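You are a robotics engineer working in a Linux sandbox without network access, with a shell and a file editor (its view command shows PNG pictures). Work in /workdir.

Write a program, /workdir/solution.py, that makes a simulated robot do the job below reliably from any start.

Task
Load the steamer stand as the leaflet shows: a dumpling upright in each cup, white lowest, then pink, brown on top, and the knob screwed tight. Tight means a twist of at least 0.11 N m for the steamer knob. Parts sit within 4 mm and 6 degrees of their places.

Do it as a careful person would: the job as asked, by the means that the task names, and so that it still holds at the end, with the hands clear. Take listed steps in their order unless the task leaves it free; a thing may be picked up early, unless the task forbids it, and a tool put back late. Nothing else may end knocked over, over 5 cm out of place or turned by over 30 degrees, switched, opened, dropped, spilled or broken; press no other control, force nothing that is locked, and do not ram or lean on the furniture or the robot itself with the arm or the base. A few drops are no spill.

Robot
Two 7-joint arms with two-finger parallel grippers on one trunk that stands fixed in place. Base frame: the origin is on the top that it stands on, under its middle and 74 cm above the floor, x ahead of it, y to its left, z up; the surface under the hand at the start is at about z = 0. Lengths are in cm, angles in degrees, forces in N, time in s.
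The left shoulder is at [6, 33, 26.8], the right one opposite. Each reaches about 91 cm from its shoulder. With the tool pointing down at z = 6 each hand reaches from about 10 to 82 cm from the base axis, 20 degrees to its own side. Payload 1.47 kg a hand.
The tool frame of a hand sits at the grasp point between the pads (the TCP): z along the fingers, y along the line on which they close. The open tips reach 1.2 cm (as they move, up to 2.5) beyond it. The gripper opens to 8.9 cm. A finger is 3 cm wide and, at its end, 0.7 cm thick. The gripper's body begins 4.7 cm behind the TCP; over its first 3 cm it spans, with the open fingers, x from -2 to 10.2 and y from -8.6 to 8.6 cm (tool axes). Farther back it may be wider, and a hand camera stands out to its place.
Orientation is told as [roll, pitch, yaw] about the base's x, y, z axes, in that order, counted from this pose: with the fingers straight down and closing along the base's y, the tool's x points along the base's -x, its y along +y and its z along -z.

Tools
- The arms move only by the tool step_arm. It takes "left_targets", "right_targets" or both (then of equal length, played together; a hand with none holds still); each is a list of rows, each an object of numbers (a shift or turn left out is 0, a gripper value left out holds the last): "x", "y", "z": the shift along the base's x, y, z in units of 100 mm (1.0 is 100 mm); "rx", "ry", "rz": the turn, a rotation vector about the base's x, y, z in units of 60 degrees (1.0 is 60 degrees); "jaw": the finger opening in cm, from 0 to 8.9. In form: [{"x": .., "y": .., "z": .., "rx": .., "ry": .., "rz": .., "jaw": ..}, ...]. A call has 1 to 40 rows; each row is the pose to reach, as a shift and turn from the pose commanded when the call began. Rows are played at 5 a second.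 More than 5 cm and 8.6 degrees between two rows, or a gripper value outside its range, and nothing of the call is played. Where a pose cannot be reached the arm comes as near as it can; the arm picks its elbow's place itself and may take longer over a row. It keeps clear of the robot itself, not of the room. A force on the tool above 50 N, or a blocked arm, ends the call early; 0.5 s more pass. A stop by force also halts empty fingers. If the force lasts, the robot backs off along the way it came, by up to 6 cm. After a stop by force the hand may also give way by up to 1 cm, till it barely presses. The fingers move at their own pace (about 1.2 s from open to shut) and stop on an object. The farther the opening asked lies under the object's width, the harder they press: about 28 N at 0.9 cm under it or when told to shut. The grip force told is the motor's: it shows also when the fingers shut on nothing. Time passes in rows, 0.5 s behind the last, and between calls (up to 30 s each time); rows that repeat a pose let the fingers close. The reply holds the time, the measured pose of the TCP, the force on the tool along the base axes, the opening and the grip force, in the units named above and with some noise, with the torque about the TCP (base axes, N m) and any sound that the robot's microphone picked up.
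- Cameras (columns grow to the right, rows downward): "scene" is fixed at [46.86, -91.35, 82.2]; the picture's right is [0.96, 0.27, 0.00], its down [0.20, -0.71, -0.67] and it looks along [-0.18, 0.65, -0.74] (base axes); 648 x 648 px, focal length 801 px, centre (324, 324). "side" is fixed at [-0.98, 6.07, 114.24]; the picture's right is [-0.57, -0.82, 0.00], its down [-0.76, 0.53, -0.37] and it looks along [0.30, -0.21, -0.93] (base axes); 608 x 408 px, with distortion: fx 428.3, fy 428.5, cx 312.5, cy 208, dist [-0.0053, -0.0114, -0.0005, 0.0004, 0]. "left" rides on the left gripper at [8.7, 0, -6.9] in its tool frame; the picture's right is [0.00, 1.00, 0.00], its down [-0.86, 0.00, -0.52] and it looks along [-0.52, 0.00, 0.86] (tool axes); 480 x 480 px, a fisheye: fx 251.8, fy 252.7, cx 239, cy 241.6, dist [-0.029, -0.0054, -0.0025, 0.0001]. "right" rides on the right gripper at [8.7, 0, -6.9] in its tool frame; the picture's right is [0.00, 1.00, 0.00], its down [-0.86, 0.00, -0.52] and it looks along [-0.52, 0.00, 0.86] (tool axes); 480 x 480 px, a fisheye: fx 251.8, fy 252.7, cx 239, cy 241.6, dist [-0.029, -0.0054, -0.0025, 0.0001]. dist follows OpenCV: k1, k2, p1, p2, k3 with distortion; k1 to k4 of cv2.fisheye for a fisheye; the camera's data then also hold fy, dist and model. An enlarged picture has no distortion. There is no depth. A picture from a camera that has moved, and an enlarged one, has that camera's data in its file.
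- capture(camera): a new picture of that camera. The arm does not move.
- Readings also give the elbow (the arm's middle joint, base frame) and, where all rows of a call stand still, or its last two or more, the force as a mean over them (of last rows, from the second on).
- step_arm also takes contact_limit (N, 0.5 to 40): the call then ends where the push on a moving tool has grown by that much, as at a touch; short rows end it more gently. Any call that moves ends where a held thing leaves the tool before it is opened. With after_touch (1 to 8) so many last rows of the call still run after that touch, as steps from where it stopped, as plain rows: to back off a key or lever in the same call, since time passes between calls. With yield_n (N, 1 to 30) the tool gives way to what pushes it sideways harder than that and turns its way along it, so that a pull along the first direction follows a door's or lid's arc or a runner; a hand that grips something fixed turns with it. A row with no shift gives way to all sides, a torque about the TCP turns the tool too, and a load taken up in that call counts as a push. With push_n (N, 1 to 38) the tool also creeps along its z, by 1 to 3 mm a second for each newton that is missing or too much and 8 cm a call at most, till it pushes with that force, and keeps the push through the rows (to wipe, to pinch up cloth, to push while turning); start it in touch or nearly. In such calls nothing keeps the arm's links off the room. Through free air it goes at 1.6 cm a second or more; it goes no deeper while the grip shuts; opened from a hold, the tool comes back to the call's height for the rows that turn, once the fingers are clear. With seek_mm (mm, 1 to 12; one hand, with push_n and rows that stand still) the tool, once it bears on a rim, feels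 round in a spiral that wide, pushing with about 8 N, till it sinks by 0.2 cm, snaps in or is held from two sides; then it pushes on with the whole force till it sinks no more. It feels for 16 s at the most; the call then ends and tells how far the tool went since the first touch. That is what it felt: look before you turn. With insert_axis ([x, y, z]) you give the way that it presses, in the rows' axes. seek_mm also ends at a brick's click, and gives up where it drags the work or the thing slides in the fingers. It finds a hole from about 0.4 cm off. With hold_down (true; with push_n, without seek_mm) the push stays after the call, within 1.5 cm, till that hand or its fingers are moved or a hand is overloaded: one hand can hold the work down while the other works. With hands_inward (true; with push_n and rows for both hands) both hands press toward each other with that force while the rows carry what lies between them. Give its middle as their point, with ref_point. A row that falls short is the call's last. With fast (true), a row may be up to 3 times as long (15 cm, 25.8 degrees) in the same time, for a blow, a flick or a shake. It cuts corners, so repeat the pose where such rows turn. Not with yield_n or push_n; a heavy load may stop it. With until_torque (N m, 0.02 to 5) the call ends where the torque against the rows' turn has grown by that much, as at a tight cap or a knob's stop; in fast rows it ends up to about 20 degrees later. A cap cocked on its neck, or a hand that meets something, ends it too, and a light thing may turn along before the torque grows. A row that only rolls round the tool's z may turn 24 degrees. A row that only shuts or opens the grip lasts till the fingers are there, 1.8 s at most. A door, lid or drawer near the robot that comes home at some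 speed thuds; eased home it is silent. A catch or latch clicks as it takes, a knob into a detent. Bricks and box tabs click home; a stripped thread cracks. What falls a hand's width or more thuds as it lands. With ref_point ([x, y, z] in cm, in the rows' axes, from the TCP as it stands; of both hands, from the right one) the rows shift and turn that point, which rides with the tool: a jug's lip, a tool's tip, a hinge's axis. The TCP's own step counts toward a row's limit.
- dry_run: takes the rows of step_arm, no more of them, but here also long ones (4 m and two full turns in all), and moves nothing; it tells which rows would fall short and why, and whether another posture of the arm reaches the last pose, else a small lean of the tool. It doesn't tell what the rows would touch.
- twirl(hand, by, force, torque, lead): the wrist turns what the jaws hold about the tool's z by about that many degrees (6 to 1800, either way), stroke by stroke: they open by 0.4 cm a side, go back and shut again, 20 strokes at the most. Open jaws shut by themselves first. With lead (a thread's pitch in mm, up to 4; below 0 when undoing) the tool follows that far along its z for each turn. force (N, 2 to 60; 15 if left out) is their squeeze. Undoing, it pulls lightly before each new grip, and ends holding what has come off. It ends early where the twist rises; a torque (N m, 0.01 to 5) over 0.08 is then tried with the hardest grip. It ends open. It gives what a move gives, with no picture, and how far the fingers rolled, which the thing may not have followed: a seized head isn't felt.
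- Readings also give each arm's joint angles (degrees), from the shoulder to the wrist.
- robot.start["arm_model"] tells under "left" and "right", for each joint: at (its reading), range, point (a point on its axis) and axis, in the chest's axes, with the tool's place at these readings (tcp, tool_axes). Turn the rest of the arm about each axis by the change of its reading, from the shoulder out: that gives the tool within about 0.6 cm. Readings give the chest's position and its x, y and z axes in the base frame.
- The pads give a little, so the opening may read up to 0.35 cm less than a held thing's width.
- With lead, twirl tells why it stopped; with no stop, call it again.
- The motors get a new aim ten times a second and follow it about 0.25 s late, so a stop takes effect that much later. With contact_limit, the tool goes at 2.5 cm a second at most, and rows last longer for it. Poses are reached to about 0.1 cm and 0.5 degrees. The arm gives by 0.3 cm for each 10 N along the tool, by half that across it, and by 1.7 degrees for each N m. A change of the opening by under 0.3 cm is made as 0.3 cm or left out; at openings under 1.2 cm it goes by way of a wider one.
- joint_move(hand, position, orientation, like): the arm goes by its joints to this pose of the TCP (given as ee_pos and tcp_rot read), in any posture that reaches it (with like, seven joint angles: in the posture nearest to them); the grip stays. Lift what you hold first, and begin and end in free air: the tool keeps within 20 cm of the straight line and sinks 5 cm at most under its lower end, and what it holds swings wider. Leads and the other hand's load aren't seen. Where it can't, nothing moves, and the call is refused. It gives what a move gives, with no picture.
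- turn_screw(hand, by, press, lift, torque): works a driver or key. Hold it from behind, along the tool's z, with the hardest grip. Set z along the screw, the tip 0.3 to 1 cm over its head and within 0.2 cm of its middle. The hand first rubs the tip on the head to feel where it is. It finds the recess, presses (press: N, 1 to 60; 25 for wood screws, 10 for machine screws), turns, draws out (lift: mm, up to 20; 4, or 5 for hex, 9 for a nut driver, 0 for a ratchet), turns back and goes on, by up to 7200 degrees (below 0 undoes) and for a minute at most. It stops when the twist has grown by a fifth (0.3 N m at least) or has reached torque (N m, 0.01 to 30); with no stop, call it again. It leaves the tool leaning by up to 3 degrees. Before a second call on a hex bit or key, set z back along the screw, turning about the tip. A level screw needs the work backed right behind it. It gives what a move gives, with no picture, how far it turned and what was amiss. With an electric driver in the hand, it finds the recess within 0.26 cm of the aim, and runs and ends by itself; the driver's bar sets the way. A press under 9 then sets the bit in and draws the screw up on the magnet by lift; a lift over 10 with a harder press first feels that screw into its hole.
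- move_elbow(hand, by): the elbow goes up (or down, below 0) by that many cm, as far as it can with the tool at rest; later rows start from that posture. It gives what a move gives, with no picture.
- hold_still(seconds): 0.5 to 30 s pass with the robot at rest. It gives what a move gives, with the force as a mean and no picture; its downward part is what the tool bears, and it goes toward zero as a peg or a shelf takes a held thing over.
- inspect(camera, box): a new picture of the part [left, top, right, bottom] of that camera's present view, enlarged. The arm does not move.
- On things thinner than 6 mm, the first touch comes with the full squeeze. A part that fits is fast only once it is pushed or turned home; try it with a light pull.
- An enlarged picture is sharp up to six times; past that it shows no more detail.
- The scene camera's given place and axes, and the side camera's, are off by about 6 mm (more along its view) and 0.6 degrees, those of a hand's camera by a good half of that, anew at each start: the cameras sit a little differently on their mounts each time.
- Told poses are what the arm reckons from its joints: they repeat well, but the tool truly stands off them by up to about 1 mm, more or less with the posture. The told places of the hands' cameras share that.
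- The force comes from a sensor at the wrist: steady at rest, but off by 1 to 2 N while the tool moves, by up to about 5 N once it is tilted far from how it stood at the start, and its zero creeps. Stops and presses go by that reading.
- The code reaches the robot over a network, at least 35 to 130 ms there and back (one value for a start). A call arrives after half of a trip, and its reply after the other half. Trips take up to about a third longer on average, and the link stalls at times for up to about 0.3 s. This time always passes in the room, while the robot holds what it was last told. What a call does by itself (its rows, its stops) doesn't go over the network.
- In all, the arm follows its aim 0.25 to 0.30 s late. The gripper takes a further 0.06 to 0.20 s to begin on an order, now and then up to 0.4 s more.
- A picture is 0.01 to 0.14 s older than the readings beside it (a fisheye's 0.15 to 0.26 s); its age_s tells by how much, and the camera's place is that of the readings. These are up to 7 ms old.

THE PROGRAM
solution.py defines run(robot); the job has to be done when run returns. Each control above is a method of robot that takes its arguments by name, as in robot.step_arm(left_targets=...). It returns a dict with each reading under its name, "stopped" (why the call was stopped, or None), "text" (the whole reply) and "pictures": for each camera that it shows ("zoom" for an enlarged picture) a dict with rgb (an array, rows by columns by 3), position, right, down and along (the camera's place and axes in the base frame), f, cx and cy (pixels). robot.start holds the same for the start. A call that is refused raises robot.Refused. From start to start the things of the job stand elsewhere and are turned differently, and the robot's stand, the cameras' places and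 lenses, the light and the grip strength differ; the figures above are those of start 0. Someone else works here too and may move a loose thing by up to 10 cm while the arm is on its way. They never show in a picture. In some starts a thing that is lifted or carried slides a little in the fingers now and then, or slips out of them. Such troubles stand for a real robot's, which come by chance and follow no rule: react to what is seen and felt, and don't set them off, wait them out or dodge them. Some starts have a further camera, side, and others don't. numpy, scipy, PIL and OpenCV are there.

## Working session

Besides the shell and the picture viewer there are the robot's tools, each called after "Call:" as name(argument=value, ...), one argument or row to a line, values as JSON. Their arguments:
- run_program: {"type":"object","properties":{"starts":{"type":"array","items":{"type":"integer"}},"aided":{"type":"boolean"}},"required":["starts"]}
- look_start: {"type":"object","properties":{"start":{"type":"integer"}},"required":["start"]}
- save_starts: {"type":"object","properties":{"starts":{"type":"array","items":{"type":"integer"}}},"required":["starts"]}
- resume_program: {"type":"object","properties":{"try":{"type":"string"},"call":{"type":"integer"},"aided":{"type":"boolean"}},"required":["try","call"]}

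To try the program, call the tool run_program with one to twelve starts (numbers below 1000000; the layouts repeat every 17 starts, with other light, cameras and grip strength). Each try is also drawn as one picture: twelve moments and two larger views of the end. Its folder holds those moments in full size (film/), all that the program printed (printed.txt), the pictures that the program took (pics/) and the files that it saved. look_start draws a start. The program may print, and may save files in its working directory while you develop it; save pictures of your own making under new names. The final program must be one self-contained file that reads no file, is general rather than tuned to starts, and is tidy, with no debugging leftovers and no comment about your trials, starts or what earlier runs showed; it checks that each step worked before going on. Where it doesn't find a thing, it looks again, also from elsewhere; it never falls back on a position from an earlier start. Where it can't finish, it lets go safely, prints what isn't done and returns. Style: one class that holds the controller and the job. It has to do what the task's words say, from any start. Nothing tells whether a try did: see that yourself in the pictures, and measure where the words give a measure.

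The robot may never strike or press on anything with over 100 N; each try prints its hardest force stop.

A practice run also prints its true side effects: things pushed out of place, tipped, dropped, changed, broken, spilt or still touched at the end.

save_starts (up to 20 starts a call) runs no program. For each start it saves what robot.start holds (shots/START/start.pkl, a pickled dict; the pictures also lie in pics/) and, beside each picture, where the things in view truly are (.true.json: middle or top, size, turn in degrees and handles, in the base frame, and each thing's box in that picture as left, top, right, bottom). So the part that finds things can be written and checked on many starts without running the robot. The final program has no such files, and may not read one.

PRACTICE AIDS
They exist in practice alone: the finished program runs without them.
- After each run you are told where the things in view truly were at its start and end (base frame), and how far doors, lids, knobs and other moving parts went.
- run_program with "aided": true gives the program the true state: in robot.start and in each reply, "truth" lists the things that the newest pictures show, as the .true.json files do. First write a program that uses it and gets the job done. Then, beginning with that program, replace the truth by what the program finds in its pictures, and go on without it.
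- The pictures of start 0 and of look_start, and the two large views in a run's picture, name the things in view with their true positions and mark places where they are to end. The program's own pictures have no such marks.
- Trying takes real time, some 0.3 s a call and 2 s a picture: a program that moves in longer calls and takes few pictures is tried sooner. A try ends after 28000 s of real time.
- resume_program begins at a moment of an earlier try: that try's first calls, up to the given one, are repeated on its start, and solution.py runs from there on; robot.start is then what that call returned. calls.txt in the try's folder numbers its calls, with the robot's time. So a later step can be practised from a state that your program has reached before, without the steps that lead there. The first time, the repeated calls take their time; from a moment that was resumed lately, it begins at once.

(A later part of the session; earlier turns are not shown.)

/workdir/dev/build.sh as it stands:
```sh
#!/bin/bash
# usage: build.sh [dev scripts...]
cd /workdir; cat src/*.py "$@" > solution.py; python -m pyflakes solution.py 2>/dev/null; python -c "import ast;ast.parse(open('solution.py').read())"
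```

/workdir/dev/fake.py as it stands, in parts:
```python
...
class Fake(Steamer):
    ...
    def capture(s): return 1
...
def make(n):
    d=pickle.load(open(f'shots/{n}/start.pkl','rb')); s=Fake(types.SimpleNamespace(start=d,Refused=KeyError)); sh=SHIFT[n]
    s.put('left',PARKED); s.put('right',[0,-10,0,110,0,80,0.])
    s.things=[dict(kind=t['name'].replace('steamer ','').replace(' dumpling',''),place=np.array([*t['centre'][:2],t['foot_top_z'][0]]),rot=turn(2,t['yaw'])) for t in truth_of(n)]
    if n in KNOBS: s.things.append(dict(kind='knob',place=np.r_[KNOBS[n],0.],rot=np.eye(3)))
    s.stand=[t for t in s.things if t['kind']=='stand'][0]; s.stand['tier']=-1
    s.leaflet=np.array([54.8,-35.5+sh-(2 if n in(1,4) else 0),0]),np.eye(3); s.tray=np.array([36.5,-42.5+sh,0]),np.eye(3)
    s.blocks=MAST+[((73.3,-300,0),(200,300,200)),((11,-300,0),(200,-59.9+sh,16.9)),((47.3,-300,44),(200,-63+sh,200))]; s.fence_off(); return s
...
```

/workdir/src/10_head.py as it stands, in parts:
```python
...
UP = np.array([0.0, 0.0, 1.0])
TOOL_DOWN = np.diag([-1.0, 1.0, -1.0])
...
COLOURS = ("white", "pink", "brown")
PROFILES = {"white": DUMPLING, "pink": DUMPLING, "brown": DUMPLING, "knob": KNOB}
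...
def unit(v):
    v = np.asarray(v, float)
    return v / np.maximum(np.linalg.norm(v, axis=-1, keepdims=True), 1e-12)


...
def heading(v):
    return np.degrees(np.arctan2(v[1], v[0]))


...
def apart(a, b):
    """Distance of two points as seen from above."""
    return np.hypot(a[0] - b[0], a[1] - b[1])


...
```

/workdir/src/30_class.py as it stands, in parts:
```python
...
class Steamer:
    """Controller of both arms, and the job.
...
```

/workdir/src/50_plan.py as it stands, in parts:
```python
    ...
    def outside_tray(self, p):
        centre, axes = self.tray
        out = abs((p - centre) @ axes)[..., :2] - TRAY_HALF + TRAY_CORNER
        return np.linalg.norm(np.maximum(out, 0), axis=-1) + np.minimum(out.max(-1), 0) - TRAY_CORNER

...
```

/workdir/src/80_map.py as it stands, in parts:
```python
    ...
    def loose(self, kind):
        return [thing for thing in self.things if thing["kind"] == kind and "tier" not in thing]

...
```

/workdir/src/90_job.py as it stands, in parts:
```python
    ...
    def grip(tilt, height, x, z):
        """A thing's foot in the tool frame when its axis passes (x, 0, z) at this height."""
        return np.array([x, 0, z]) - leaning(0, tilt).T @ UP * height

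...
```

Call:
run_program(
  starts=[1],
  aided=true,
)

```text
start 1: the program ran to its end; ended at 68 s after 48 calls; force stops 0; side effects: ds plate2 is still touched; picture: runs/012_start1/film.png
truly, at the start (base frame, cm): steamer stand middle [21.4, -33.4, 8.1], turned -54.0 degrees; steamer plate middle [12.9, -11.7, 2.3], turned 3.0 degrees; white dumpling middle [17.9, -46.3, 1.6], turned -122.0 degrees; white dumpling middle [7.7, -63.2, 1.6], turned 178.0 degrees; white dumpling middle [57.4, -63.2, 1.6], turned -162.0 degrees; white dumpling middle [28.9, -60.3, 2.0], turned -9.0 degrees; steamer plate middle [42.9, -2.3, 2.3], turned -88.0 degrees; pink dumpling middle [35.3, -60.6, 2.0], turned -102.0 degrees; pink dumpling middle [41.0, -55.5, 2.0], turned -163.0 degrees; pink dumpling middle [27.3, -75.5, 1.6], turned 75.0 degrees; pink dumpling middle [28.5, -65.9, 2.0], turned -58.0 degrees; steamer plate middle [41.8, -27.8, 2.3], turned -87.0 degrees; brown dumpling middle [63.8, -68.4, 1.6], turned 27.0 degrees; brown dumpling middle [38.8, -44.3, 1.6], turned 160.0 degrees; brown dumpling middle [11.8, -54.0, 1.6], turned -171.0 degrees; brown dumpling middle [41.1, -69.9, 2.0], turned -176.0 degrees
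truly, at the end (base frame, cm): steamer stand middle [21.4, -33.4, 8.1], turned -54.0 degrees; steamer plate middle [12.9, -11.7, 2.3], turned 3.0 degrees; white dumpling middle [17.9, -46.3, 1.6], turned -122.0 degrees; white dumpling middle [7.7, -63.2, 1.6], turned 178.0 degrees; white dumpling middle [57.4, -63.2, 1.6], turned -162.0 degrees; white dumpling middle [28.9, -60.3, 2.0], turned -9.0 degrees; steamer plate middle [42.9, -2.3, 2.3], turned -88.0 degrees; pink dumpling middle [35.3, -60.6, 2.0], turned -102.0 degrees; pink dumpling middle [41.0, -55.5, 2.0], turned -163.0 degrees; pink dumpling middle [27.3, -75.5, 1.6], turned 75.0 degrees; pink dumpling middle [28.5, -65.9, 2.0], turned -58.0 degrees; steamer plate middle [21.5, -33.4, 9.8], turned -97.0 degrees; brown dumpling middle [63.8, -68.4, 1.6], turned 27.0 degrees; brown dumpling middle [38.8, -44.3, 1.6], turned 160.0 degrees; brown dumpling middle [11.8, -54.0, 1.6], turned -171.0 degrees; brown dumpling middle [41.1, -69.9, 2.0], turned -176.0 degrees
8) wh(18,-46) wh(8,-63)
       POSTURE [  56.4    5.7  -16.5  121.8    2.1   52.6 -151.4] [  63.75    6.14  -24.05  121.7     3.14   52.73 -152.  ]
  37.2 calibrate [-0.09  0.09 -0.27 -0.06 -0.26 -0.02] 5 sup 0.94 est-true [ 0.02 -0.04  0.01] tilt 0/0 dyaw -0
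  37.2 map       st(21,-33) pl(42,-28) pl(43,-2) pl(13,-12) pi(35,-61) pi(41,-56) pi(28,-66) kn(48,-46) pi(27,-76) wh(29,-60) br(39,-44) br(12,-54) br(41,-70) wh(57,-63) br(64,-68) wh(18,-47) wh(7,-64)
  45.1 measure   #2 plate [ 41.82 -27.77   0.01] sup 0.87 est-true [0.02 0.03 0.01] tilt 0/0 dyaw 0
  50.4 gripped   plate w 1.76 g 26.5 F [-0.4, -0.3, 0.5] T [0.05, -0.06, 0.03] 
  52.6 held      #3 plate [ 41.85 -27.7    7.09] sup 0.73 est-true [ 0.04  0.   -0.01] tilt 0/0 dyaw 0
  57.0 held      #4 plate [ 21.41 -33.37  17.14] sup 0.74 est-true [0.01 0.03 0.04] tilt 0/0 dyaw 0
  57.0 measure   #5 stand [ 21.34 -33.38   0.  ] sup 0.88 est-true [-0.06  0.02  0.  ] tilt 0/0
  58.5 over      plate w 1.76 g 26.9 F [0.0, 0.0, -1.0] T [0.02, -0.03, 0.03] 
  58.5 down      plate [ 21.31 -33.36  16.92] w 1.76 g 26.9 F [0.0, 0.0, -1.0] T [0.02, -0.03, 0.03] 
  63.3 down      plate [ 21.42 -33.34   7.57] w 1.76 g 27.2 F [0.6, 0.1, -1.2] T [0.03, -0.05, 0.02] stopped in row 21 (right hand): the force on the tool changed by as much as was asked; the commanded pose now lies on the row's line, as far along as the tool got
  64.3 down      plate [ 21.42 -33.33   7.53] w 1.76 g 26.6 F [1.6, -0.2, 0.4] T [0.04, -0.04, 0.02] stopped in row 2 (right hand): the force on the tool changed by as much as was asked; the commanded pose now lies on the row's line, as far along as the tool got
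  65.3 down      plate [ 21.43 -33.34   7.51] w 1.76 g 26.5 F [0.4, -0.7, 0.9] T [0.06, -0.17, -0.02] stopped in row 2 (right hand): the force on the tool changed by as much as was asked; the commanded pose now lies on the row's line, as far along as the tool got
  66.3 down      plate [ 21.43 -33.34   7.53] w 1.76 g 26.6 F [2.5, -0.3, -0.9] T [0.0, -0.05, 0.07] stopped in row 2 (right hand): the force on the tool changed by as much as was asked; the commanded pose now lies on the row's line, as far along as the tool got
  67.3 down      plate [ 21.44 -33.32   7.48] w 1.76 g 26.9 F [1.4, 0.4, -0.5] T [0.03, -0.03, 0.02] stopped in row 2 (right hand): the force on the tool changed by as much as was asked; the commanded pose now lies on the row's line, as far along as the tool got
SETBACK the plate does not slide down the rod
cpu 7.62998986
```

View /workdir/runs/012_start1/film.png

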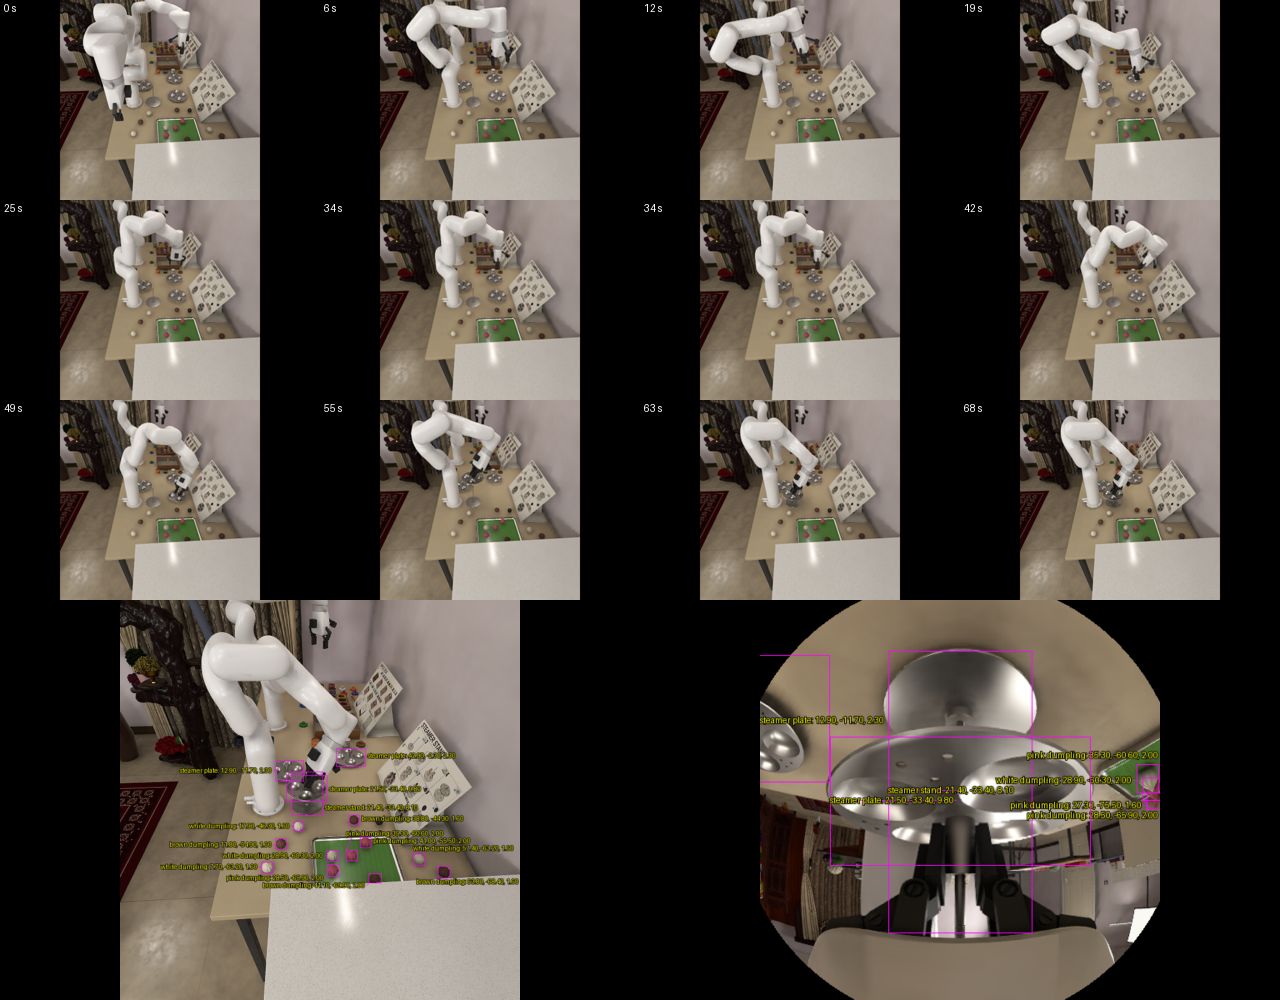

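```bash
cd /workdir && tail -12 runs/012_start1/calls.txt; ls runs/012_start1/film runs/012_start1/pics | head -60
```

```text
37 52.7 s capture
38 54.9 s joint_move
39 55.9 s joint_move
40 57.0 s hold_still
41 57.0 s capture
42 58.5 s step_arm
43 63.3 s step_arm
44 64.3 s step_arm
45 65.3 s step_arm
46 66.3 s step_arm
47 67.3 s step_arm
48 68.3 s step_arm
runs/012_start1/film:
00_0s.png
01_6s.png
02_12s.png
03_19s.png
04_25s.png
05_34s.png
06_34s.png
07_42s.png
08_49s.png
09_55s.png
10_63s.png
11_68s.png

runs/012_start1/pics:
000_left.json
000_left.png
000_right.json
000_right.png
000_scene.json
000_scene.png
000_side.json
000_side.png
005_right.json
005_right.png
007_right.json
007_right.png
010_right.json
010_right.png
012_right.json
012_right.png
014_right.json
014_right.png
019_zoom.json
019_zoom.png
023_zoom.json
023_zoom.png
026_zoom.json
026_zoom.png
030_zoom.json
030_zoom.png
033_zoom.json
033_zoom.png
038_zoom.json
038_zoom.png
044_right.json
044_right.png
049_right.json
049_right.png
```

```bash
cd /workdir && python - <<'E'
import cv2
a=cv2.imread('runs/012_start1/film/11_68s.png'); print(a.shape)
h,w=a.shape[:2]
c=a[int(h*.3):int(h*.62),int(w*.3):int(w*.62)]
cv2.imwrite('/tmp/v.png',cv2.resize(c,None,fx=4,fy=4,interpolation=cv2.INTER_CUBIC))
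E
cat > dev/e9.py <<'E'


def run(robot):
    np.set_printoptions(precision=2, suppress=True, linewidth=190)
    def rep(tag, r): print(tag, r['right_ee_pos'], r['right_tcp_rot'], 'F', r['right_contact_force'], 'T', r['right_ft_torque'], (r['stopped'] or '')[:30], [(t['centre'], t['tilt']) for t in r.get('truth', []) if 'steamer' in t['name'] and abs(t['centre'][1] + 33) < 3])
    rep('start', robot.start); print(robot.start['right_joint angles'])
    rep('hold', robot.hold_still(seconds=1))
    for k in range(4):
        rep('down', robot.step_arm(right_targets=[dict(z=-0.01)] * 4))
    rep('pic', robot.capture(camera='right'))
    robot.inspect(camera='side', box=[250, 180, 450, 380])
    rep('up', robot.step_arm(right_targets=[dict(z=0.06)] * 4))
    rep('x+', robot.step_arm(right_targets=[dict(x=0.03)] * 4))
    for k in range(8):
        rep('down', robot.step_arm(right_targets=[dict(z=-0.02)] * 4))
    rep('pic', robot.capture(camera='right'))
E
dev/build.sh dev/e9.py
```

```text
(400, 640, 3)
```

View /tmp/v.png

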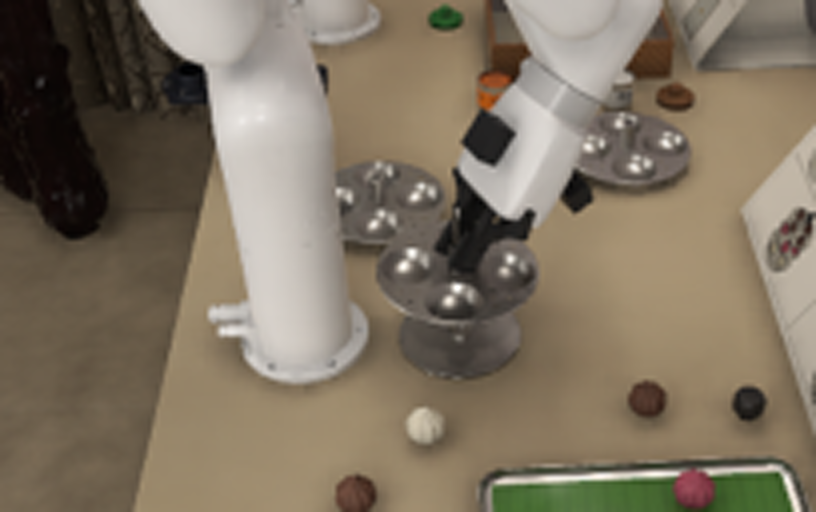

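Call:
resume_program(
  try="012_start1",
  call=43,
  aided=true,
)

```text
start 1: the program crashed; ended at 71 s after 6 calls; force stops 0; side effects: ds plate2 is still touched; picture: runs/013_start1/film.png
truly, at the start (base frame, cm): steamer stand middle [21.4, -33.4, 8.1], turned -54.0 degrees; steamer plate middle [12.9, -11.7, 2.3], turned 3.0 degrees; white dumpling middle [17.9, -46.3, 1.6], turned -122.0 degrees; white dumpling middle [7.7, -63.2, 1.6], turned 178.0 degrees; white dumpling middle [57.4, -63.2, 1.6], turned -162.0 degrees; white dumpling middle [28.9, -60.3, 2.0], turned -9.0 degrees; steamer plate middle [42.9, -2.3, 2.3], turned -88.0 degrees; pink dumpling middle [35.3, -60.6, 2.0], turned -102.0 degrees; pink dumpling middle [41.0, -55.5, 2.0], turned -163.0 degrees; pink dumpling middle [27.3, -75.5, 1.6], turned 75.0 degrees; pink dumpling middle [28.5, -65.9, 2.0], turned -58.0 degrees; steamer plate middle [41.8, -27.8, 2.3], turned -87.0 degrees; brown dumpling middle [63.8, -68.4, 1.6], turned 27.0 degrees; brown dumpling middle [38.8, -44.3, 1.6], turned 160.0 degrees; brown dumpling middle [11.8, -54.0, 1.6], turned -171.0 degrees; brown dumpling middle [41.1, -69.9, 2.0], turned -176.0 degrees
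truly, at the end (base frame, cm): steamer stand middle [21.4, -33.5, 8.1], turned -53.0 degrees; steamer plate middle [12.9, -11.7, 2.3], turned 3.0 degrees; white dumpling middle [17.9, -46.3, 1.6], turned -122.0 degrees; white dumpling middle [7.7, -63.2, 1.6], turned 178.0 degrees; white dumpling middle [57.4, -63.2, 1.6], turned -162.0 degrees; white dumpling middle [28.9, -60.3, 2.0], turned -9.0 degrees; steamer plate middle [42.9, -2.3, 2.3], turned -88.0 degrees; pink dumpling middle [35.3, -60.6, 2.0], turned -102.0 degrees; pink dumpling middle [41.0, -55.5, 2.0], turned -163.0 degrees; pink dumpling middle [27.3, -75.5, 1.6], turned 75.0 degrees; pink dumpling middle [28.5, -65.9, 2.0], turned -58.0 degrees; steamer plate middle [21.4, -33.5, 9.8], turned -97.0 degrees; brown dumpling middle [63.8, -68.4, 1.6], turned 27.0 degrees; brown dumpling middle [38.8, -44.3, 1.6], turned 160.0 degrees; brown dumpling middle [11.8, -54.0, 1.6], turned -171.0 degrees; brown dumpling middle [41.1, -69.9, 2.0], turned -176.0 degrees
start [22.17, -33.03, 12.19] [-0.1, -36.9, -153.1] F [0.6, 0.1, -1.2] T [0.03, -0.05, 0.02] stopped in row 21 (right hand) [([21.4, -33.4, 8.1], 0), ([21.4, -33.4, 9.9], 1)]
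[11.3, -19.9, 1.0, 156.8, -8.5, 79.2, -10.4]
hold [22.12, -33.07, 12.18] [-0.4, -37.2, -153.0] F [0.1, -0.2, 0.6] T [0.04, -0.1, 0.01]  [([21.4, -33.5, 8.1], 0), ([21.4, -33.5, 9.9], 2)]
down [22.13, -33.07, 12.16] [-0.4, -37.2, -152.9] F [-0.6, -0.4, 3.6] T [0.02, -0.03, 0.05]  [([21.4, -33.5, 8.1], 0), ([21.4, -33.5, 9.9], 2)]
down [22.13, -33.07, 12.15] [-0.4, -37.2, -152.9] F [-0.5, -0.6, 3.3] T [0.03, -0.02, 0.02]  [([21.4, -33.5, 8.1], 0), ([21.4, -33.5, 9.9], 2)]
down [22.16, -33.08, 12.1] [-0.3, -37.2, -152.9] F [0.1, -1.0, 5.5] T [0.0, -0.01, 0.08]  [([21.4, -33.5, 8.1], 0), ([21.4, -33.5, 9.8], 2)]
down [22.18, -33.06, 12.03] [-0.4, -37.3, -152.9] F [-0.2, -1.0, 8.1] T [0.0, 0.04, 0.05]  [([21.4, -33.5, 8.1], 0), ([21.4, -33.5, 9.8], 2)]
Traceback (most recent call last):
  File "solution.py", line 1171, in run
    rep('pic', robot.capture(camera='right'))
    ~~~^^^^^^^^^^^^^^^^^^^^^^^^^^^^^^^^^^^^^^
  File "solution.py", line 1166, in rep
    def rep(tag, r): print(tag, r['right_ee_pos'], r['right_tcp_rot'], 'F', r['right_contact_force'], 'T', r['right_ft_torque'], (r['stopped'] or '')[:30], [(t['centre'], t['tilt']) for t in r.get('truth', []) if 'steamer' in t['name'] and abs(t['centre'][1] + 33) < 3])
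                                ~^^^^^^^^^^^^^^^^
KeyError: 'right_ee_pos'
```

```bash
cd /workdir && cat > dev/e9.py <<'E'


def run(robot):
    np.set_printoptions(precision=2, suppress=True, linewidth=190)
    def rep(tag, r): print(tag, r['right_ee_pos'], r['right_tcp_rot'], 'F', r['right_contact_force'], 'T', r['right_ft_torque'], (r['stopped'] or '')[:17], [(t['centre'], t['tilt']) for t in r.get('truth', []) if 'steamer' in t['name'] and abs(t['centre'][1] + 33) < 3]); return r
    for dx in (0, 0.03, 0.03, 0.05):
        rep('up', robot.step_arm(right_targets=[dict(z=0.1)] * 2 + [dict(z=0.1, x=dx)] * 3))
        r = rep('down', robot.step_arm(right_targets=[dict(z=-0.05 * k) for k in range(1, 17)], contact_limit=5))
        if r['right_ee_pos'][2] < 6.2: break
E
dev/build.sh dev/e9.py
```

```text
(no output)
```

Call:
resume_program(
  try="012_start1",
  call=43,
  aided=true,
)

```text
start 1: the program ran to its end; ended at 75 s after 6 calls; force stops 0; side effects: ds plate2 is still touched; picture: runs/014_start1/film.png
truly, at the start (base frame, cm): steamer stand middle [21.4, -33.4, 8.1], turned -54.0 degrees; steamer plate middle [12.9, -11.7, 2.3], turned 3.0 degrees; white dumpling middle [17.9, -46.3, 1.6], turned -122.0 degrees; white dumpling middle [7.7, -63.2, 1.6], turned 178.0 degrees; white dumpling middle [57.4, -63.2, 1.6], turned -162.0 degrees; white dumpling middle [28.9, -60.3, 2.0], turned -9.0 degrees; steamer plate middle [42.9, -2.3, 2.3], turned -88.0 degrees; pink dumpling middle [35.3, -60.6, 2.0], turned -102.0 degrees; pink dumpling middle [41.0, -55.5, 2.0], turned -163.0 degrees; pink dumpling middle [27.3, -75.5, 1.6], turned 75.0 degrees; pink dumpling middle [28.5, -65.9, 2.0], turned -58.0 degrees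; steamer plate middle [41.8, -27.8, 2.3], turned -87.0 degrees; brown dumpling middle [63.8, -68.4, 1.6], turned 27.0 degrees; brown dumpling middle [38.8, -44.3, 1.6], turned 160.0 degrees; brown dumpling middle [11.8, -54.0, 1.6], turned -171.0 degrees; brown dumpling middle [41.1, -69.9, 2.0], turned -176.0 degrees
truly, at the end (base frame, cm): steamer stand middle [21.9, -33.4, 8.1], turned -53.0 degrees; steamer plate middle [12.9, -11.7, 2.3], turned 3.0 degrees; white dumpling middle [17.9, -46.3, 1.6], turned -122.0 degrees; white dumpling middle [7.7, -63.2, 1.6], turned 178.0 degrees; white dumpling middle [57.4, -63.2, 1.6], turned -162.0 degrees; white dumpling middle [28.9, -60.3, 2.0], turned -9.0 degrees; steamer plate middle [42.9, -2.3, 2.3], turned -88.0 degrees; pink dumpling middle [35.3, -60.6, 2.0], turned -102.0 degrees; pink dumpling middle [41.0, -55.5, 2.0], turned -163.0 degrees; pink dumpling middle [27.3, -75.5, 1.6], turned 75.0 degrees; pink dumpling middle [28.5, -65.9, 2.0], turned -58.0 degrees; steamer plate middle [21.9, -33.5, 3.5], turned -97.0 degrees; brown dumpling middle [63.8, -68.4, 1.6], turned 27.0 degrees; brown dumpling middle [38.8, -44.3, 1.6], turned 160.0 degrees; brown dumpling middle [11.8, -54.0, 1.6], turned -171.0 degrees; brown dumpling middle [41.1, -69.9, 2.0], turned -176.0 degrees
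up [22.06, -33.01, 13.21] [0.2, -37.3, -153.3] F [-0.3, -0.2, -1.0] T [0.05, -0.14, 0.03]  [([21.3, -33.4, 8.1], 0), ([21.3, -33.4, 10.9], 2)]
down [22.14, -33.01, 12.2] [0.2, -37.3, -153.3] F [1.6, 0.2, -1.1] T [0.01, -0.07, 0.02] stopped in row 4  [([21.4, -33.4, 8.1], 0), ([21.4, -33.4, 9.9], 1)]
up [22.37, -33.09, 13.2] [0.2, -37.4, -153.3] F [-1.3, 0.1, -1.1] T [0.0, 0.0, 0.0]  [([21.6, -33.5, 8.1], 0), ([21.6, -33.5, 11.0], 1)]
down [22.39, -33.06, 12.01] [0.1, -37.4, -153.3] F [-0.2, -0.2, -0.9] T [0.05, 0.02, -0.01] stopped in row 4  [([21.6, -33.5, 8.1], 0), ([21.6, -33.5, 9.8], 1)]
up [22.67, -33.04, 13.05] [0.2, -37.4, -153.3] F [-1.5, 0.1, -1.6] T [0.02, -0.04, 0.02]  [([21.9, -33.4, 8.1], 0), ([21.9, -33.5, 10.8], 1)]
down [22.68, -33.04, 5.71] [0.2, -37.4, -153.3] F [0.3, 0.4, 0.6] T [0.01, -0.06, 0.04] stopped in row 16 [([21.9, -33.4, 8.1], 0), ([21.9, -33.5, 3.5], 0)]
```

```bash
cd /workdir && cat > dev/e9.py <<'E'


def run(robot):
    np.set_printoptions(precision=2, suppress=True, linewidth=190)
    def rep(tag, r): print(tag, r['right_ee_pos'], 'F', r['right_contact_force'], 'T', r['right_ft_torque'], (r['stopped'] or '')[:17], [(t['centre'], t['tilt']) for t in r.get('truth', []) if 'steamer' in t['name'] and abs(t['centre'][1] + 33) < 3]); return r
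    r = rep('up', robot.step_arm(right_targets=[dict(z=0.1)] * 2 + [dict(z=0.1, x=0.1)] * 3))
    for z in (11.4, 9.5, 6.3):
        r = rep('down', robot.step_arm(right_targets=[dict(z=(z - r['right_ee_pos'][2]) / 10 * k / 8) for k in range(1, 9)], contact_limit=5))
        r = rep('in', robot.step_arm(right_targets=[dict(x=-0.01 * k) for k in range(1, 23)], contact_limit=5))
        r = rep('out', robot.step_arm(right_targets=[dict(x=(23.2 - r['right_ee_pos'][0]) / 10 * k / 4) for k in range(1, 5)]))
E
dev/build.sh dev/e9.py; python - <<'E'
exec(open('dev/fake.py').read().split("if __name__=='__main__':\n  for n")[0])
np.set_printoptions(precision=1)
for n in range(17):
    s=make(n); p=s.stand['place']
    d=lambda k:min([apart(t['place'],p) for t in s.things if t['kind'] in k]+[99])
    print(n,p[:2],'base %.1f'%apart(p,(6,-33)),'mast %.1f'%apart(p,(0,0)),'small %.1f'%d(COLOURS+('knob',)),'plate %.1f'%d(('plate',)),'tray %.1f'%s.outside_tray(p),'| small-base %.1f'%min(apart(t['place'],(6,-33)) for t in s.things if t['kind'] in COLOURS),'plate-base %.1f'%min(apart(t['place'],(6,-33)) for t in s.loose('plate')),'small-small %.1f'%min(apart(a['place'],b['place']) for a in s.things for b in s.things if a is not b and a['kind'] in PROFILES and b['kind'] in PROFILES))
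E
```

```text
0 [ 13.7 -10.9] base 23.4 mast 17.5 small 11.6 plate 24.4 tray 23.5 | small-base 12.5 plate-base 47.7 small-small 5.7
1 [ 21.4 -33.4] base 15.4 mast 39.7 small 13.4 plate 21.2 tray 18.8 | small-base 17.8 plate-base 22.4 small-small 5.6
2 [ 19.5 -10.3] base 26.4 mast 22.1 small 14.8 plate 22.0 tray 22.2 | small-base 12.7 plate-base 46.9 small-small 7.6
3 [ 17.6 -17.1] base 19.7 mast 24.5 small 16.3 plate 24.6 tray 25.8 | small-base 9.5 plate-base 41.8 small-small 6.7
4 [ 14.7 -15.1] base 19.9 mast 21.1 small 14.4 plate 19.2 tray 28.5 | small-base 11.7 plate-base 38.6 small-small 7.1
5 [ 14.3 -14.3] base 20.5 mast 20.2 small 13.5 plate 25.3 tray 20.2 | small-base 15.1 plate-base 45.6 small-small 6.3
6 [ 21.1 -15.1] base 23.4 mast 25.9 small 13.1 plate 23.6 tray 17.2 | small-base 10.8 plate-base 46.1 small-small 6.3
7 [ 21.6 -29.6] base 16.0 mast 36.6 small 14.1 plate 20.8 tray 22.6 | small-base 17.1 plate-base 29.0 small-small 5.2
8 [ 29.1 -31.2] base 23.2 mast 42.7 small 11.1 plate 18.7 tray 20.8 | small-base 17.4 plate-base 22.4 small-small 6.2
9 [ 23.6 -27.2] base 18.5 mast 36.0 small 15.7 plate 21.8 tray 24.8 | small-base 10.1 plate-base 29.0 small-small 5.6
10 [ 26.4 -17.4] base 25.7 mast 31.6 small 12.3 plate 19.7 tray 19.6 | small-base 10.7 plate-base 39.6 small-small 6.2
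11 [ 23.5 -29.2] base 17.9 mast 37.5 small 11.7 plate 22.1 tray 17.8 | small-base 9.8 plate-base 34.5 small-small 6.0
12 [ 19.  -27.1] base 14.3 mast 33.1 small 11.5 plate 20.4 tray 25.5 | small-base 17.4 plate-base 30.2 small-small 6.3
13 [19. -6.] base 30.0 mast 19.9 small 14.2 plate 19.1 tray 26.5 | small-base 16.9 plate-base 48.8 small-small 6.0
14 [ 23.3 -35.1] base 17.4 mast 42.1 small 12.2 plate 19.4 tray 16.9 | small-base 14.7 plate-base 28.0 small-small 8.2
15 [ 24.1 -12.2] base 27.6 mast 27.0 small 17.9 plate 20.2 tray 29.8 | small-base 12.4 plate-base 44.6 small-small 6.4
16 [ 27.5 -36.4] base 21.8 mast 45.6 small 12.1 plate 22.9 tray 15.6 | small-base 10.5 plate-base 17.3 small-small 6.3
```

Call:
resume_program(
  try="012_start1",
  call=43,
  aided=true,
)

```text
start 1: the program ran to its end; ended at 86 s after 10 calls; force stops 0; side effects: ds plate2 is still touched; picture: runs/015_start1/film.png
truly, at the start (base frame, cm): steamer stand middle [21.4, -33.4, 8.1], turned -54.0 degrees; steamer plate middle [12.9, -11.7, 2.3], turned 3.0 degrees; white dumpling middle [17.9, -46.3, 1.6], turned -122.0 degrees; white dumpling middle [7.7, -63.2, 1.6], turned 178.0 degrees; white dumpling middle [57.4, -63.2, 1.6], turned -162.0 degrees; white dumpling middle [28.9, -60.3, 2.0], turned -9.0 degrees; steamer plate middle [42.9, -2.3, 2.3], turned -88.0 degrees; pink dumpling middle [35.3, -60.6, 2.0], turned -102.0 degrees; pink dumpling middle [41.0, -55.5, 2.0], turned -163.0 degrees; pink dumpling middle [27.3, -75.5, 1.6], turned 75.0 degrees; pink dumpling middle [28.5, -65.9, 2.0], turned -58.0 degrees; steamer plate middle [41.8, -27.8, 2.3], turned -87.0 degrees; brown dumpling middle [63.8, -68.4, 1.6], turned 27.0 degrees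; brown dumpling middle [38.8, -44.3, 1.6], turned 160.0 degrees; brown dumpling middle [11.8, -54.0, 1.6], turned -171.0 degrees; brown dumpling middle [41.1, -69.9, 2.0], turned -176.0 degrees
truly, at the end (base frame, cm): steamer stand middle [22.3, -33.4, 8.1], turned -52.0 degrees; steamer plate middle [12.9, -11.7, 2.3], turned 3.0 degrees; white dumpling middle [17.9, -46.3, 1.6], turned -122.0 degrees; white dumpling middle [7.7, -63.2, 1.6], turned 178.0 degrees; white dumpling middle [57.4, -63.2, 1.6], turned -162.0 degrees; white dumpling middle [28.9, -60.3, 2.0], turned -9.0 degrees; steamer plate middle [42.9, -2.3, 2.3], turned -88.0 degrees; pink dumpling middle [35.3, -60.6, 2.0], turned -102.0 degrees; pink dumpling middle [41.0, -55.5, 2.0], turned -163.0 degrees; pink dumpling middle [27.3, -75.5, 1.6], turned 75.0 degrees; pink dumpling middle [28.5, -65.9, 2.0], turned -58.0 degrees; steamer plate middle [22.4, -33.4, 4.0], turned -98.0 degrees; brown dumpling middle [63.8, -68.4, 1.6], turned 27.0 degrees; brown dumpling middle [38.8, -44.3, 1.6], turned 160.0 degrees; brown dumpling middle [11.8, -54.0, 1.6], turned -171.0 degrees; brown dumpling middle [41.1, -69.9, 2.0], turned -176.0 degrees
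up [23.06, -33.04, 13.13] F [-1.2, -0.5, -1.0] T [0.0, -0.06, 0.04]  [([22.3, -33.4, 8.1], 0), ([22.3, -33.5, 10.9], 0)]
down [23.06, -33.06, 11.48] F [0.4, 0.2, -0.9] T [0.0, 0.0, 0.02]  [([22.3, -33.4, 8.1], 0), ([22.3, -33.5, 9.2], 0)]
in [22.53, -33.02, 11.49] F [1.9, 0.0, -1.6] T [-0.02, -0.11, 0.04] stopped in row 10 [([21.8, -33.4, 8.1], 0), ([21.8, -33.4, 9.2], 0)]
out [23.14, -33.03, 11.44] F [-1.3, -0.5, -1.0] T [0.05, -0.07, 0.01]  [([22.3, -33.4, 8.1], 0), ([22.4, -33.4, 9.1], 0)]
down [23.17, -33.05, 9.5] F [0.1, 0.2, -1.0] T [-0.01, -0.01, 0.03]  [([22.4, -33.4, 8.1], 0), ([22.4, -33.4, 7.2], 0)]
in [22.52, -33.08, 9.5] F [2.0, 0.1, -1.7] T [-0.01, -0.1, 0.03] stopped in row 10 [([21.8, -33.5, 8.1], 0), ([21.8, -33.5, 7.2], 0)]
out [23.11, -33.08, 9.49] F [-1.4, 1.0, -0.7] T [0.0, -0.05, 0.03]  [([22.3, -33.5, 8.1], 0), ([22.4, -33.5, 7.2], 0)]
down [23.15, -33.11, 6.27] F [-0.1, 0.1, -0.8] T [0.02, -0.06, 0.03]  [([22.4, -33.5, 8.1], 0), ([22.4, -33.5, 4.0], 0)]
in [21.01, -33.06, 6.29] F [1.2, -0.5, -0.6] T [0.01, -0.07, 0.02]  [([20.3, -33.5, 8.1], 0), ([20.3, -33.5, 4.0], 0)]
out [23.14, -33.04, 6.31] F [-1.4, -0.4, -0.9] T [0.01, 0.0, 0.03]  [([22.3, -33.4, 8.1], 0), ([22.4, -33.4, 4.0], 0)]
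```

```bash
cd /workdir && cat > dev/e9.py <<'E'


def run(robot):
    np.set_printoptions(precision=2, suppress=True, linewidth=190)
    st = dict(robot.start)
    def rep(tag, r):
        st.update(r); print(tag, r['right_ee_pos'], 'F', r['right_contact_force'], 'T', r['right_ft_torque'], (r['stopped'] or '')[:17]); return r
    def go(tag, x=None, y=None, z=None, n=8, **o):
        d = [0 if v is None else (v - w) / 10 for v, w in zip((x, y, z), st['right_ee_pos'])]
        r = robot.step_arm(right_targets=[dict(x=d[0] * k / n, y=d[1] * k / n, z=d[2] * k / n) for k in range(1, n + 1)], **o)
        st.update(r)
        if tag: rep(tag, r)
    go('', z=13.2); go('', x=23.2); go('low', z=6.4); go('away', x=33, y=-36.5, n=20); go('', z=23, n=12); go('', x=23.5, y=-33)
    for z in (13.5, 11.4, 9.5, 7.5):
        go('down', z=z, contact_limit=4); go('in', x=19.5, n=20, contact_limit=3); go('', x=23.2)
E
dev/build.sh dev/e9.py
```

```text
(no output)
```

Call:
resume_program(
  try="012_start1",
  call=43,
)

```text
start 1: the program ran to its end; ended at 107 s after 18 calls; force stops 0; side effects: ds plate2 is still touched; picture: runs/016_start1/film.png
truly, at the start (base frame, cm): steamer stand middle [21.4, -33.4, 8.1], turned -54.0 degrees; steamer plate middle [12.9, -11.7, 2.3], turned 3.0 degrees; white dumpling middle [17.9, -46.3, 1.6], turned -122.0 degrees; white dumpling middle [7.7, -63.2, 1.6], turned 178.0 degrees; white dumpling middle [57.4, -63.2, 1.6], turned -162.0 degrees; white dumpling middle [28.9, -60.3, 2.0], turned -9.0 degrees; steamer plate middle [42.9, -2.3, 2.3], turned -88.0 degrees; pink dumpling middle [35.3, -60.6, 2.0], turned -102.0 degrees; pink dumpling middle [41.0, -55.5, 2.0], turned -163.0 degrees;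 pink dumpling middle [27.3, -75.5, 1.6], turned 75.0 degrees; pink dumpling middle [28.5, -65.9, 2.0], turned -58.0 degrees; steamer plate middle [41.8, -27.8, 2.3], turned -87.0 degrees; brown dumpling middle [63.8, -68.4, 1.6], turned 27.0 degrees; brown dumpling middle [38.8, -44.3, 1.6], turned 160.0 degrees; brown dumpling middle [11.8, -54.0, 1.6], turned -171.0 degrees; brown dumpling middle [41.1, -69.9, 2.0], turned -176.0 degrees
truly, at the end (base frame, cm): steamer stand middle [32.1, -36.9, 8.1], turned -56.0 degrees; steamer plate middle [12.9, -11.7, 2.3], turned 3.0 degrees; white dumpling middle [17.9, -46.3, 1.6], turned -122.0 degrees; white dumpling middle [7.7, -63.2, 1.6], turned 178.0 degrees; white dumpling middle [57.4, -63.2, 1.6], turned -162.0 degrees; white dumpling middle [28.9, -60.3, 2.0], turned -9.0 degrees; steamer plate middle [42.9, -2.3, 2.3], turned -88.0 degrees; pink dumpling middle [35.3, -60.6, 2.0], turned -102.0 degrees; pink dumpling middle [41.0, -55.5, 2.0], turned -163.0 degrees; pink dumpling middle [27.3, -75.5, 1.6], turned 75.0 degrees; pink dumpling middle [28.5, -65.9, 2.0], turned -58.0 degrees; steamer plate middle [22.3, -33.5, 5.2], turned -86.0 degrees; brown dumpling middle [63.8, -68.4, 1.6], turned 27.0 degrees; brown dumpling middle [38.8, -44.3, 1.6], turned 160.0 degrees; brown dumpling middle [11.8, -54.0, 1.6], turned -171.0 degrees; brown dumpling middle [41.1, -69.9, 2.0], turned -176.0 degrees
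low [23.19, -33.11, 6.46] F [0.2, 0.0, -0.8] T [0.02, -0.01, 0.01] 
away [33.1, -36.55, 6.51] F [-1.1, 0.4, -0.6] T [0.05, -0.01, 0.01] 
down [23.5, -33.01, 13.48] F [0.1, -0.4, -0.6] T [0.09, -0.05, -0.01] 
in [21.58, -33.01, 13.55] F [1.0, 0.0, -0.8] T [-0.01, 0.02, 0.03] stopped in row 12
down [23.2, -32.98, 11.39] F [-0.1, -0.1, -0.8] T [0.04, -0.05, 0.01] 
in [22.72, -32.98, 11.39] F [0.7, 0.3, -0.9] T [0.0, -0.07, 0.04] stopped in row 5 
down [23.26, -33.01, 9.57] F [0.1, 0.4, -0.6] T [0.0, -0.06, 0.05] 
in [22.72, -33.0, 9.55] F [1.1, 0.3, -1.0] T [0.02, -0.08, 0.02] stopped in row 5 
down [23.16, -32.97, 7.44] F [0.0, -0.2, -1.0] T [0.05, -0.04, 0.0] 
in [22.71, -32.98, 7.5] F [1.0, 0.2, -0.2] T [0.01, -0.02, 0.02] stopped in row 6
```

```bash
cd /workdir && tail -19 runs/016_start1/calls.txt | head -8; cat > dev/e9.py <<'E'


def run(robot):
    np.set_printoptions(precision=1, suppress=True, linewidth=190)
    st = dict(robot.start); B = np.array([6., -33, 0])
    def pose():
        return np.array(st['right_ee_pos']), Rotation.from_euler('xyz', st['right_tcp_rot'], degrees=True).as_matrix() @ TOOL_DOWN
    def go(d, n=8, **o):
        r = robot.step_arm(right_targets=[dict(x=d[0] * k / n / 10, y=d[1] * k / n / 10, z=d[2] * k / n / 10) for k in range(1, n + 1)], **o); st.update(r); return r
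    def foot():
        p, R = pose(); return p + R @ Steamer.grip(37, 4.05, -0.3, 1.0)
    def to(r=None, z=None, **o):
        f = foot(); u = unit((f - B) * [1, 1, 0]); return go(u * (0 if r is None else r - apart(f, B)) + UP * (0 if z is None else z - f[2]), **o)
    def swing(a):
        n = int(abs(a) / 6) + 1
        st.update(robot.step_arm(right_targets=[dict(rz=a * k / n / 60) for k in range(1, n + 1)], ref_point=((B - pose()[0]) * [1, 1, 0]).tolist()))
    def probe(zs):
        out = []
        for z in zs:
            to(r=R0); to(z=z, contact_limit=4); r = to(r=12.0, n=25, contact_limit=3)
            out.append('%.1f:%.1f%s' % (foot()[2] + 1.3, apart(foot(), B) - 7.8, '' if r['stopped'] else '?'))
        to(r=R0); print('az %.0f' % heading(foot() - B), *out, flush=True)
    go([0, 0, 1]); go([1, 0, 0]); go([0, 0, -6.8]); go([10, -3.5, 0], 20); go([0, 0, 16.6], 12); go([-9.5, 3.5, 0])
    R0 = 17.5
    probe([17, 14, 11.5, 10, 8.3, 2.4, 5])
    to(z=18); to(r=19.5); R0 = 19.5
    for a in (45, 25, -115, -45):
        to(z=18); swing(a); probe([10.5, 5.2])
E
dev/build.sh dev/e9.py
```

```text
43 63.3 s step_arm
44 65.5 s step_arm
45 67.7 s step_arm
46 69.9 s step_arm
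47 74.5 s step_arm
48 77.5 s step_arm
49 79.7 s step_arm
50 84.1 s step_arm
```

Call:
resume_program(
  try="012_start1",
  call=43,
)

```text
start 1: the program ran to its end; ended at 247 s after 66 calls; force stops 0; side effects: ds plate2 is still touched; picture: runs/017_start1/film.png
truly, at the start (base frame, cm): steamer stand middle [21.4, -33.4, 8.1], turned -54.0 degrees; steamer plate middle [12.9, -11.7, 2.3], turned 3.0 degrees; white dumpling middle [17.9, -46.3, 1.6], turned -122.0 degrees; white dumpling middle [7.7, -63.2, 1.6], turned 178.0 degrees; white dumpling middle [57.4, -63.2, 1.6], turned -162.0 degrees; white dumpling middle [28.9, -60.3, 2.0], turned -9.0 degrees; steamer plate middle [42.9, -2.3, 2.3], turned -88.0 degrees; pink dumpling middle [35.3, -60.6, 2.0], turned -102.0 degrees; pink dumpling middle [41.0, -55.5, 2.0], turned -163.0 degrees; pink dumpling middle [27.3, -75.5, 1.6], turned 75.0 degrees; pink dumpling middle [28.5, -65.9, 2.0], turned -58.0 degrees; steamer plate middle [41.8, -27.8, 2.3], turned -87.0 degrees; brown dumpling middle [63.8, -68.4, 1.6], turned 27.0 degrees; brown dumpling middle [38.8, -44.3, 1.6], turned 160.0 degrees; brown dumpling middle [11.8, -54.0, 1.6], turned -171.0 degrees; brown dumpling middle [41.1, -69.9, 2.0], turned -176.0 degrees
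truly, at the end (base frame, cm): steamer stand middle [32.1, -37.1, 8.1], turned -56.0 degrees; steamer plate middle [12.9, -11.7, 2.3], turned 3.0 degrees; white dumpling middle [17.9, -46.3, 1.6], turned -122.0 degrees; white dumpling middle [7.7, -63.2, 1.6], turned 178.0 degrees; white dumpling middle [57.4, -63.2, 1.6], turned -162.0 degrees; white dumpling middle [28.9, -60.3, 2.0], turned -9.0 degrees; steamer plate middle [42.9, -2.3, 2.3], turned -88.0 degrees; pink dumpling middle [35.3, -60.6, 2.0], turned -102.0 degrees; pink dumpling middle [41.0, -55.5, 2.0], turned -163.0 degrees; pink dumpling middle [27.3, -75.5, 1.6], turned 75.0 degrees; pink dumpling middle [28.5, -65.9, 2.0], turned -58.0 degrees; steamer plate middle [5.7, -52.3, 7.5], turned -175.0 degrees; brown dumpling middle [63.8, -68.4, 1.6], turned 27.0 degrees; brown dumpling middle [38.8, -44.3, 1.6], turned 160.0 degrees; brown dumpling middle [11.8, -54.0, 1.6], turned -171.0 degrees; brown dumpling middle [41.1, -69.9, 2.0], turned -176.0 degrees
az -1 18.3:6.6 15.4:7.1 12.8:7.0 11.3:7.0 9.6:7.0 3.7:8.2 6.3:8.2
az 43 11.8:6.5 6.6:7.7
az 69 11.7:6.0 6.5:7.0
az -46 11.8:6.9 6.6:7.6
az -91 11.8:6.1 6.4:6.3
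```

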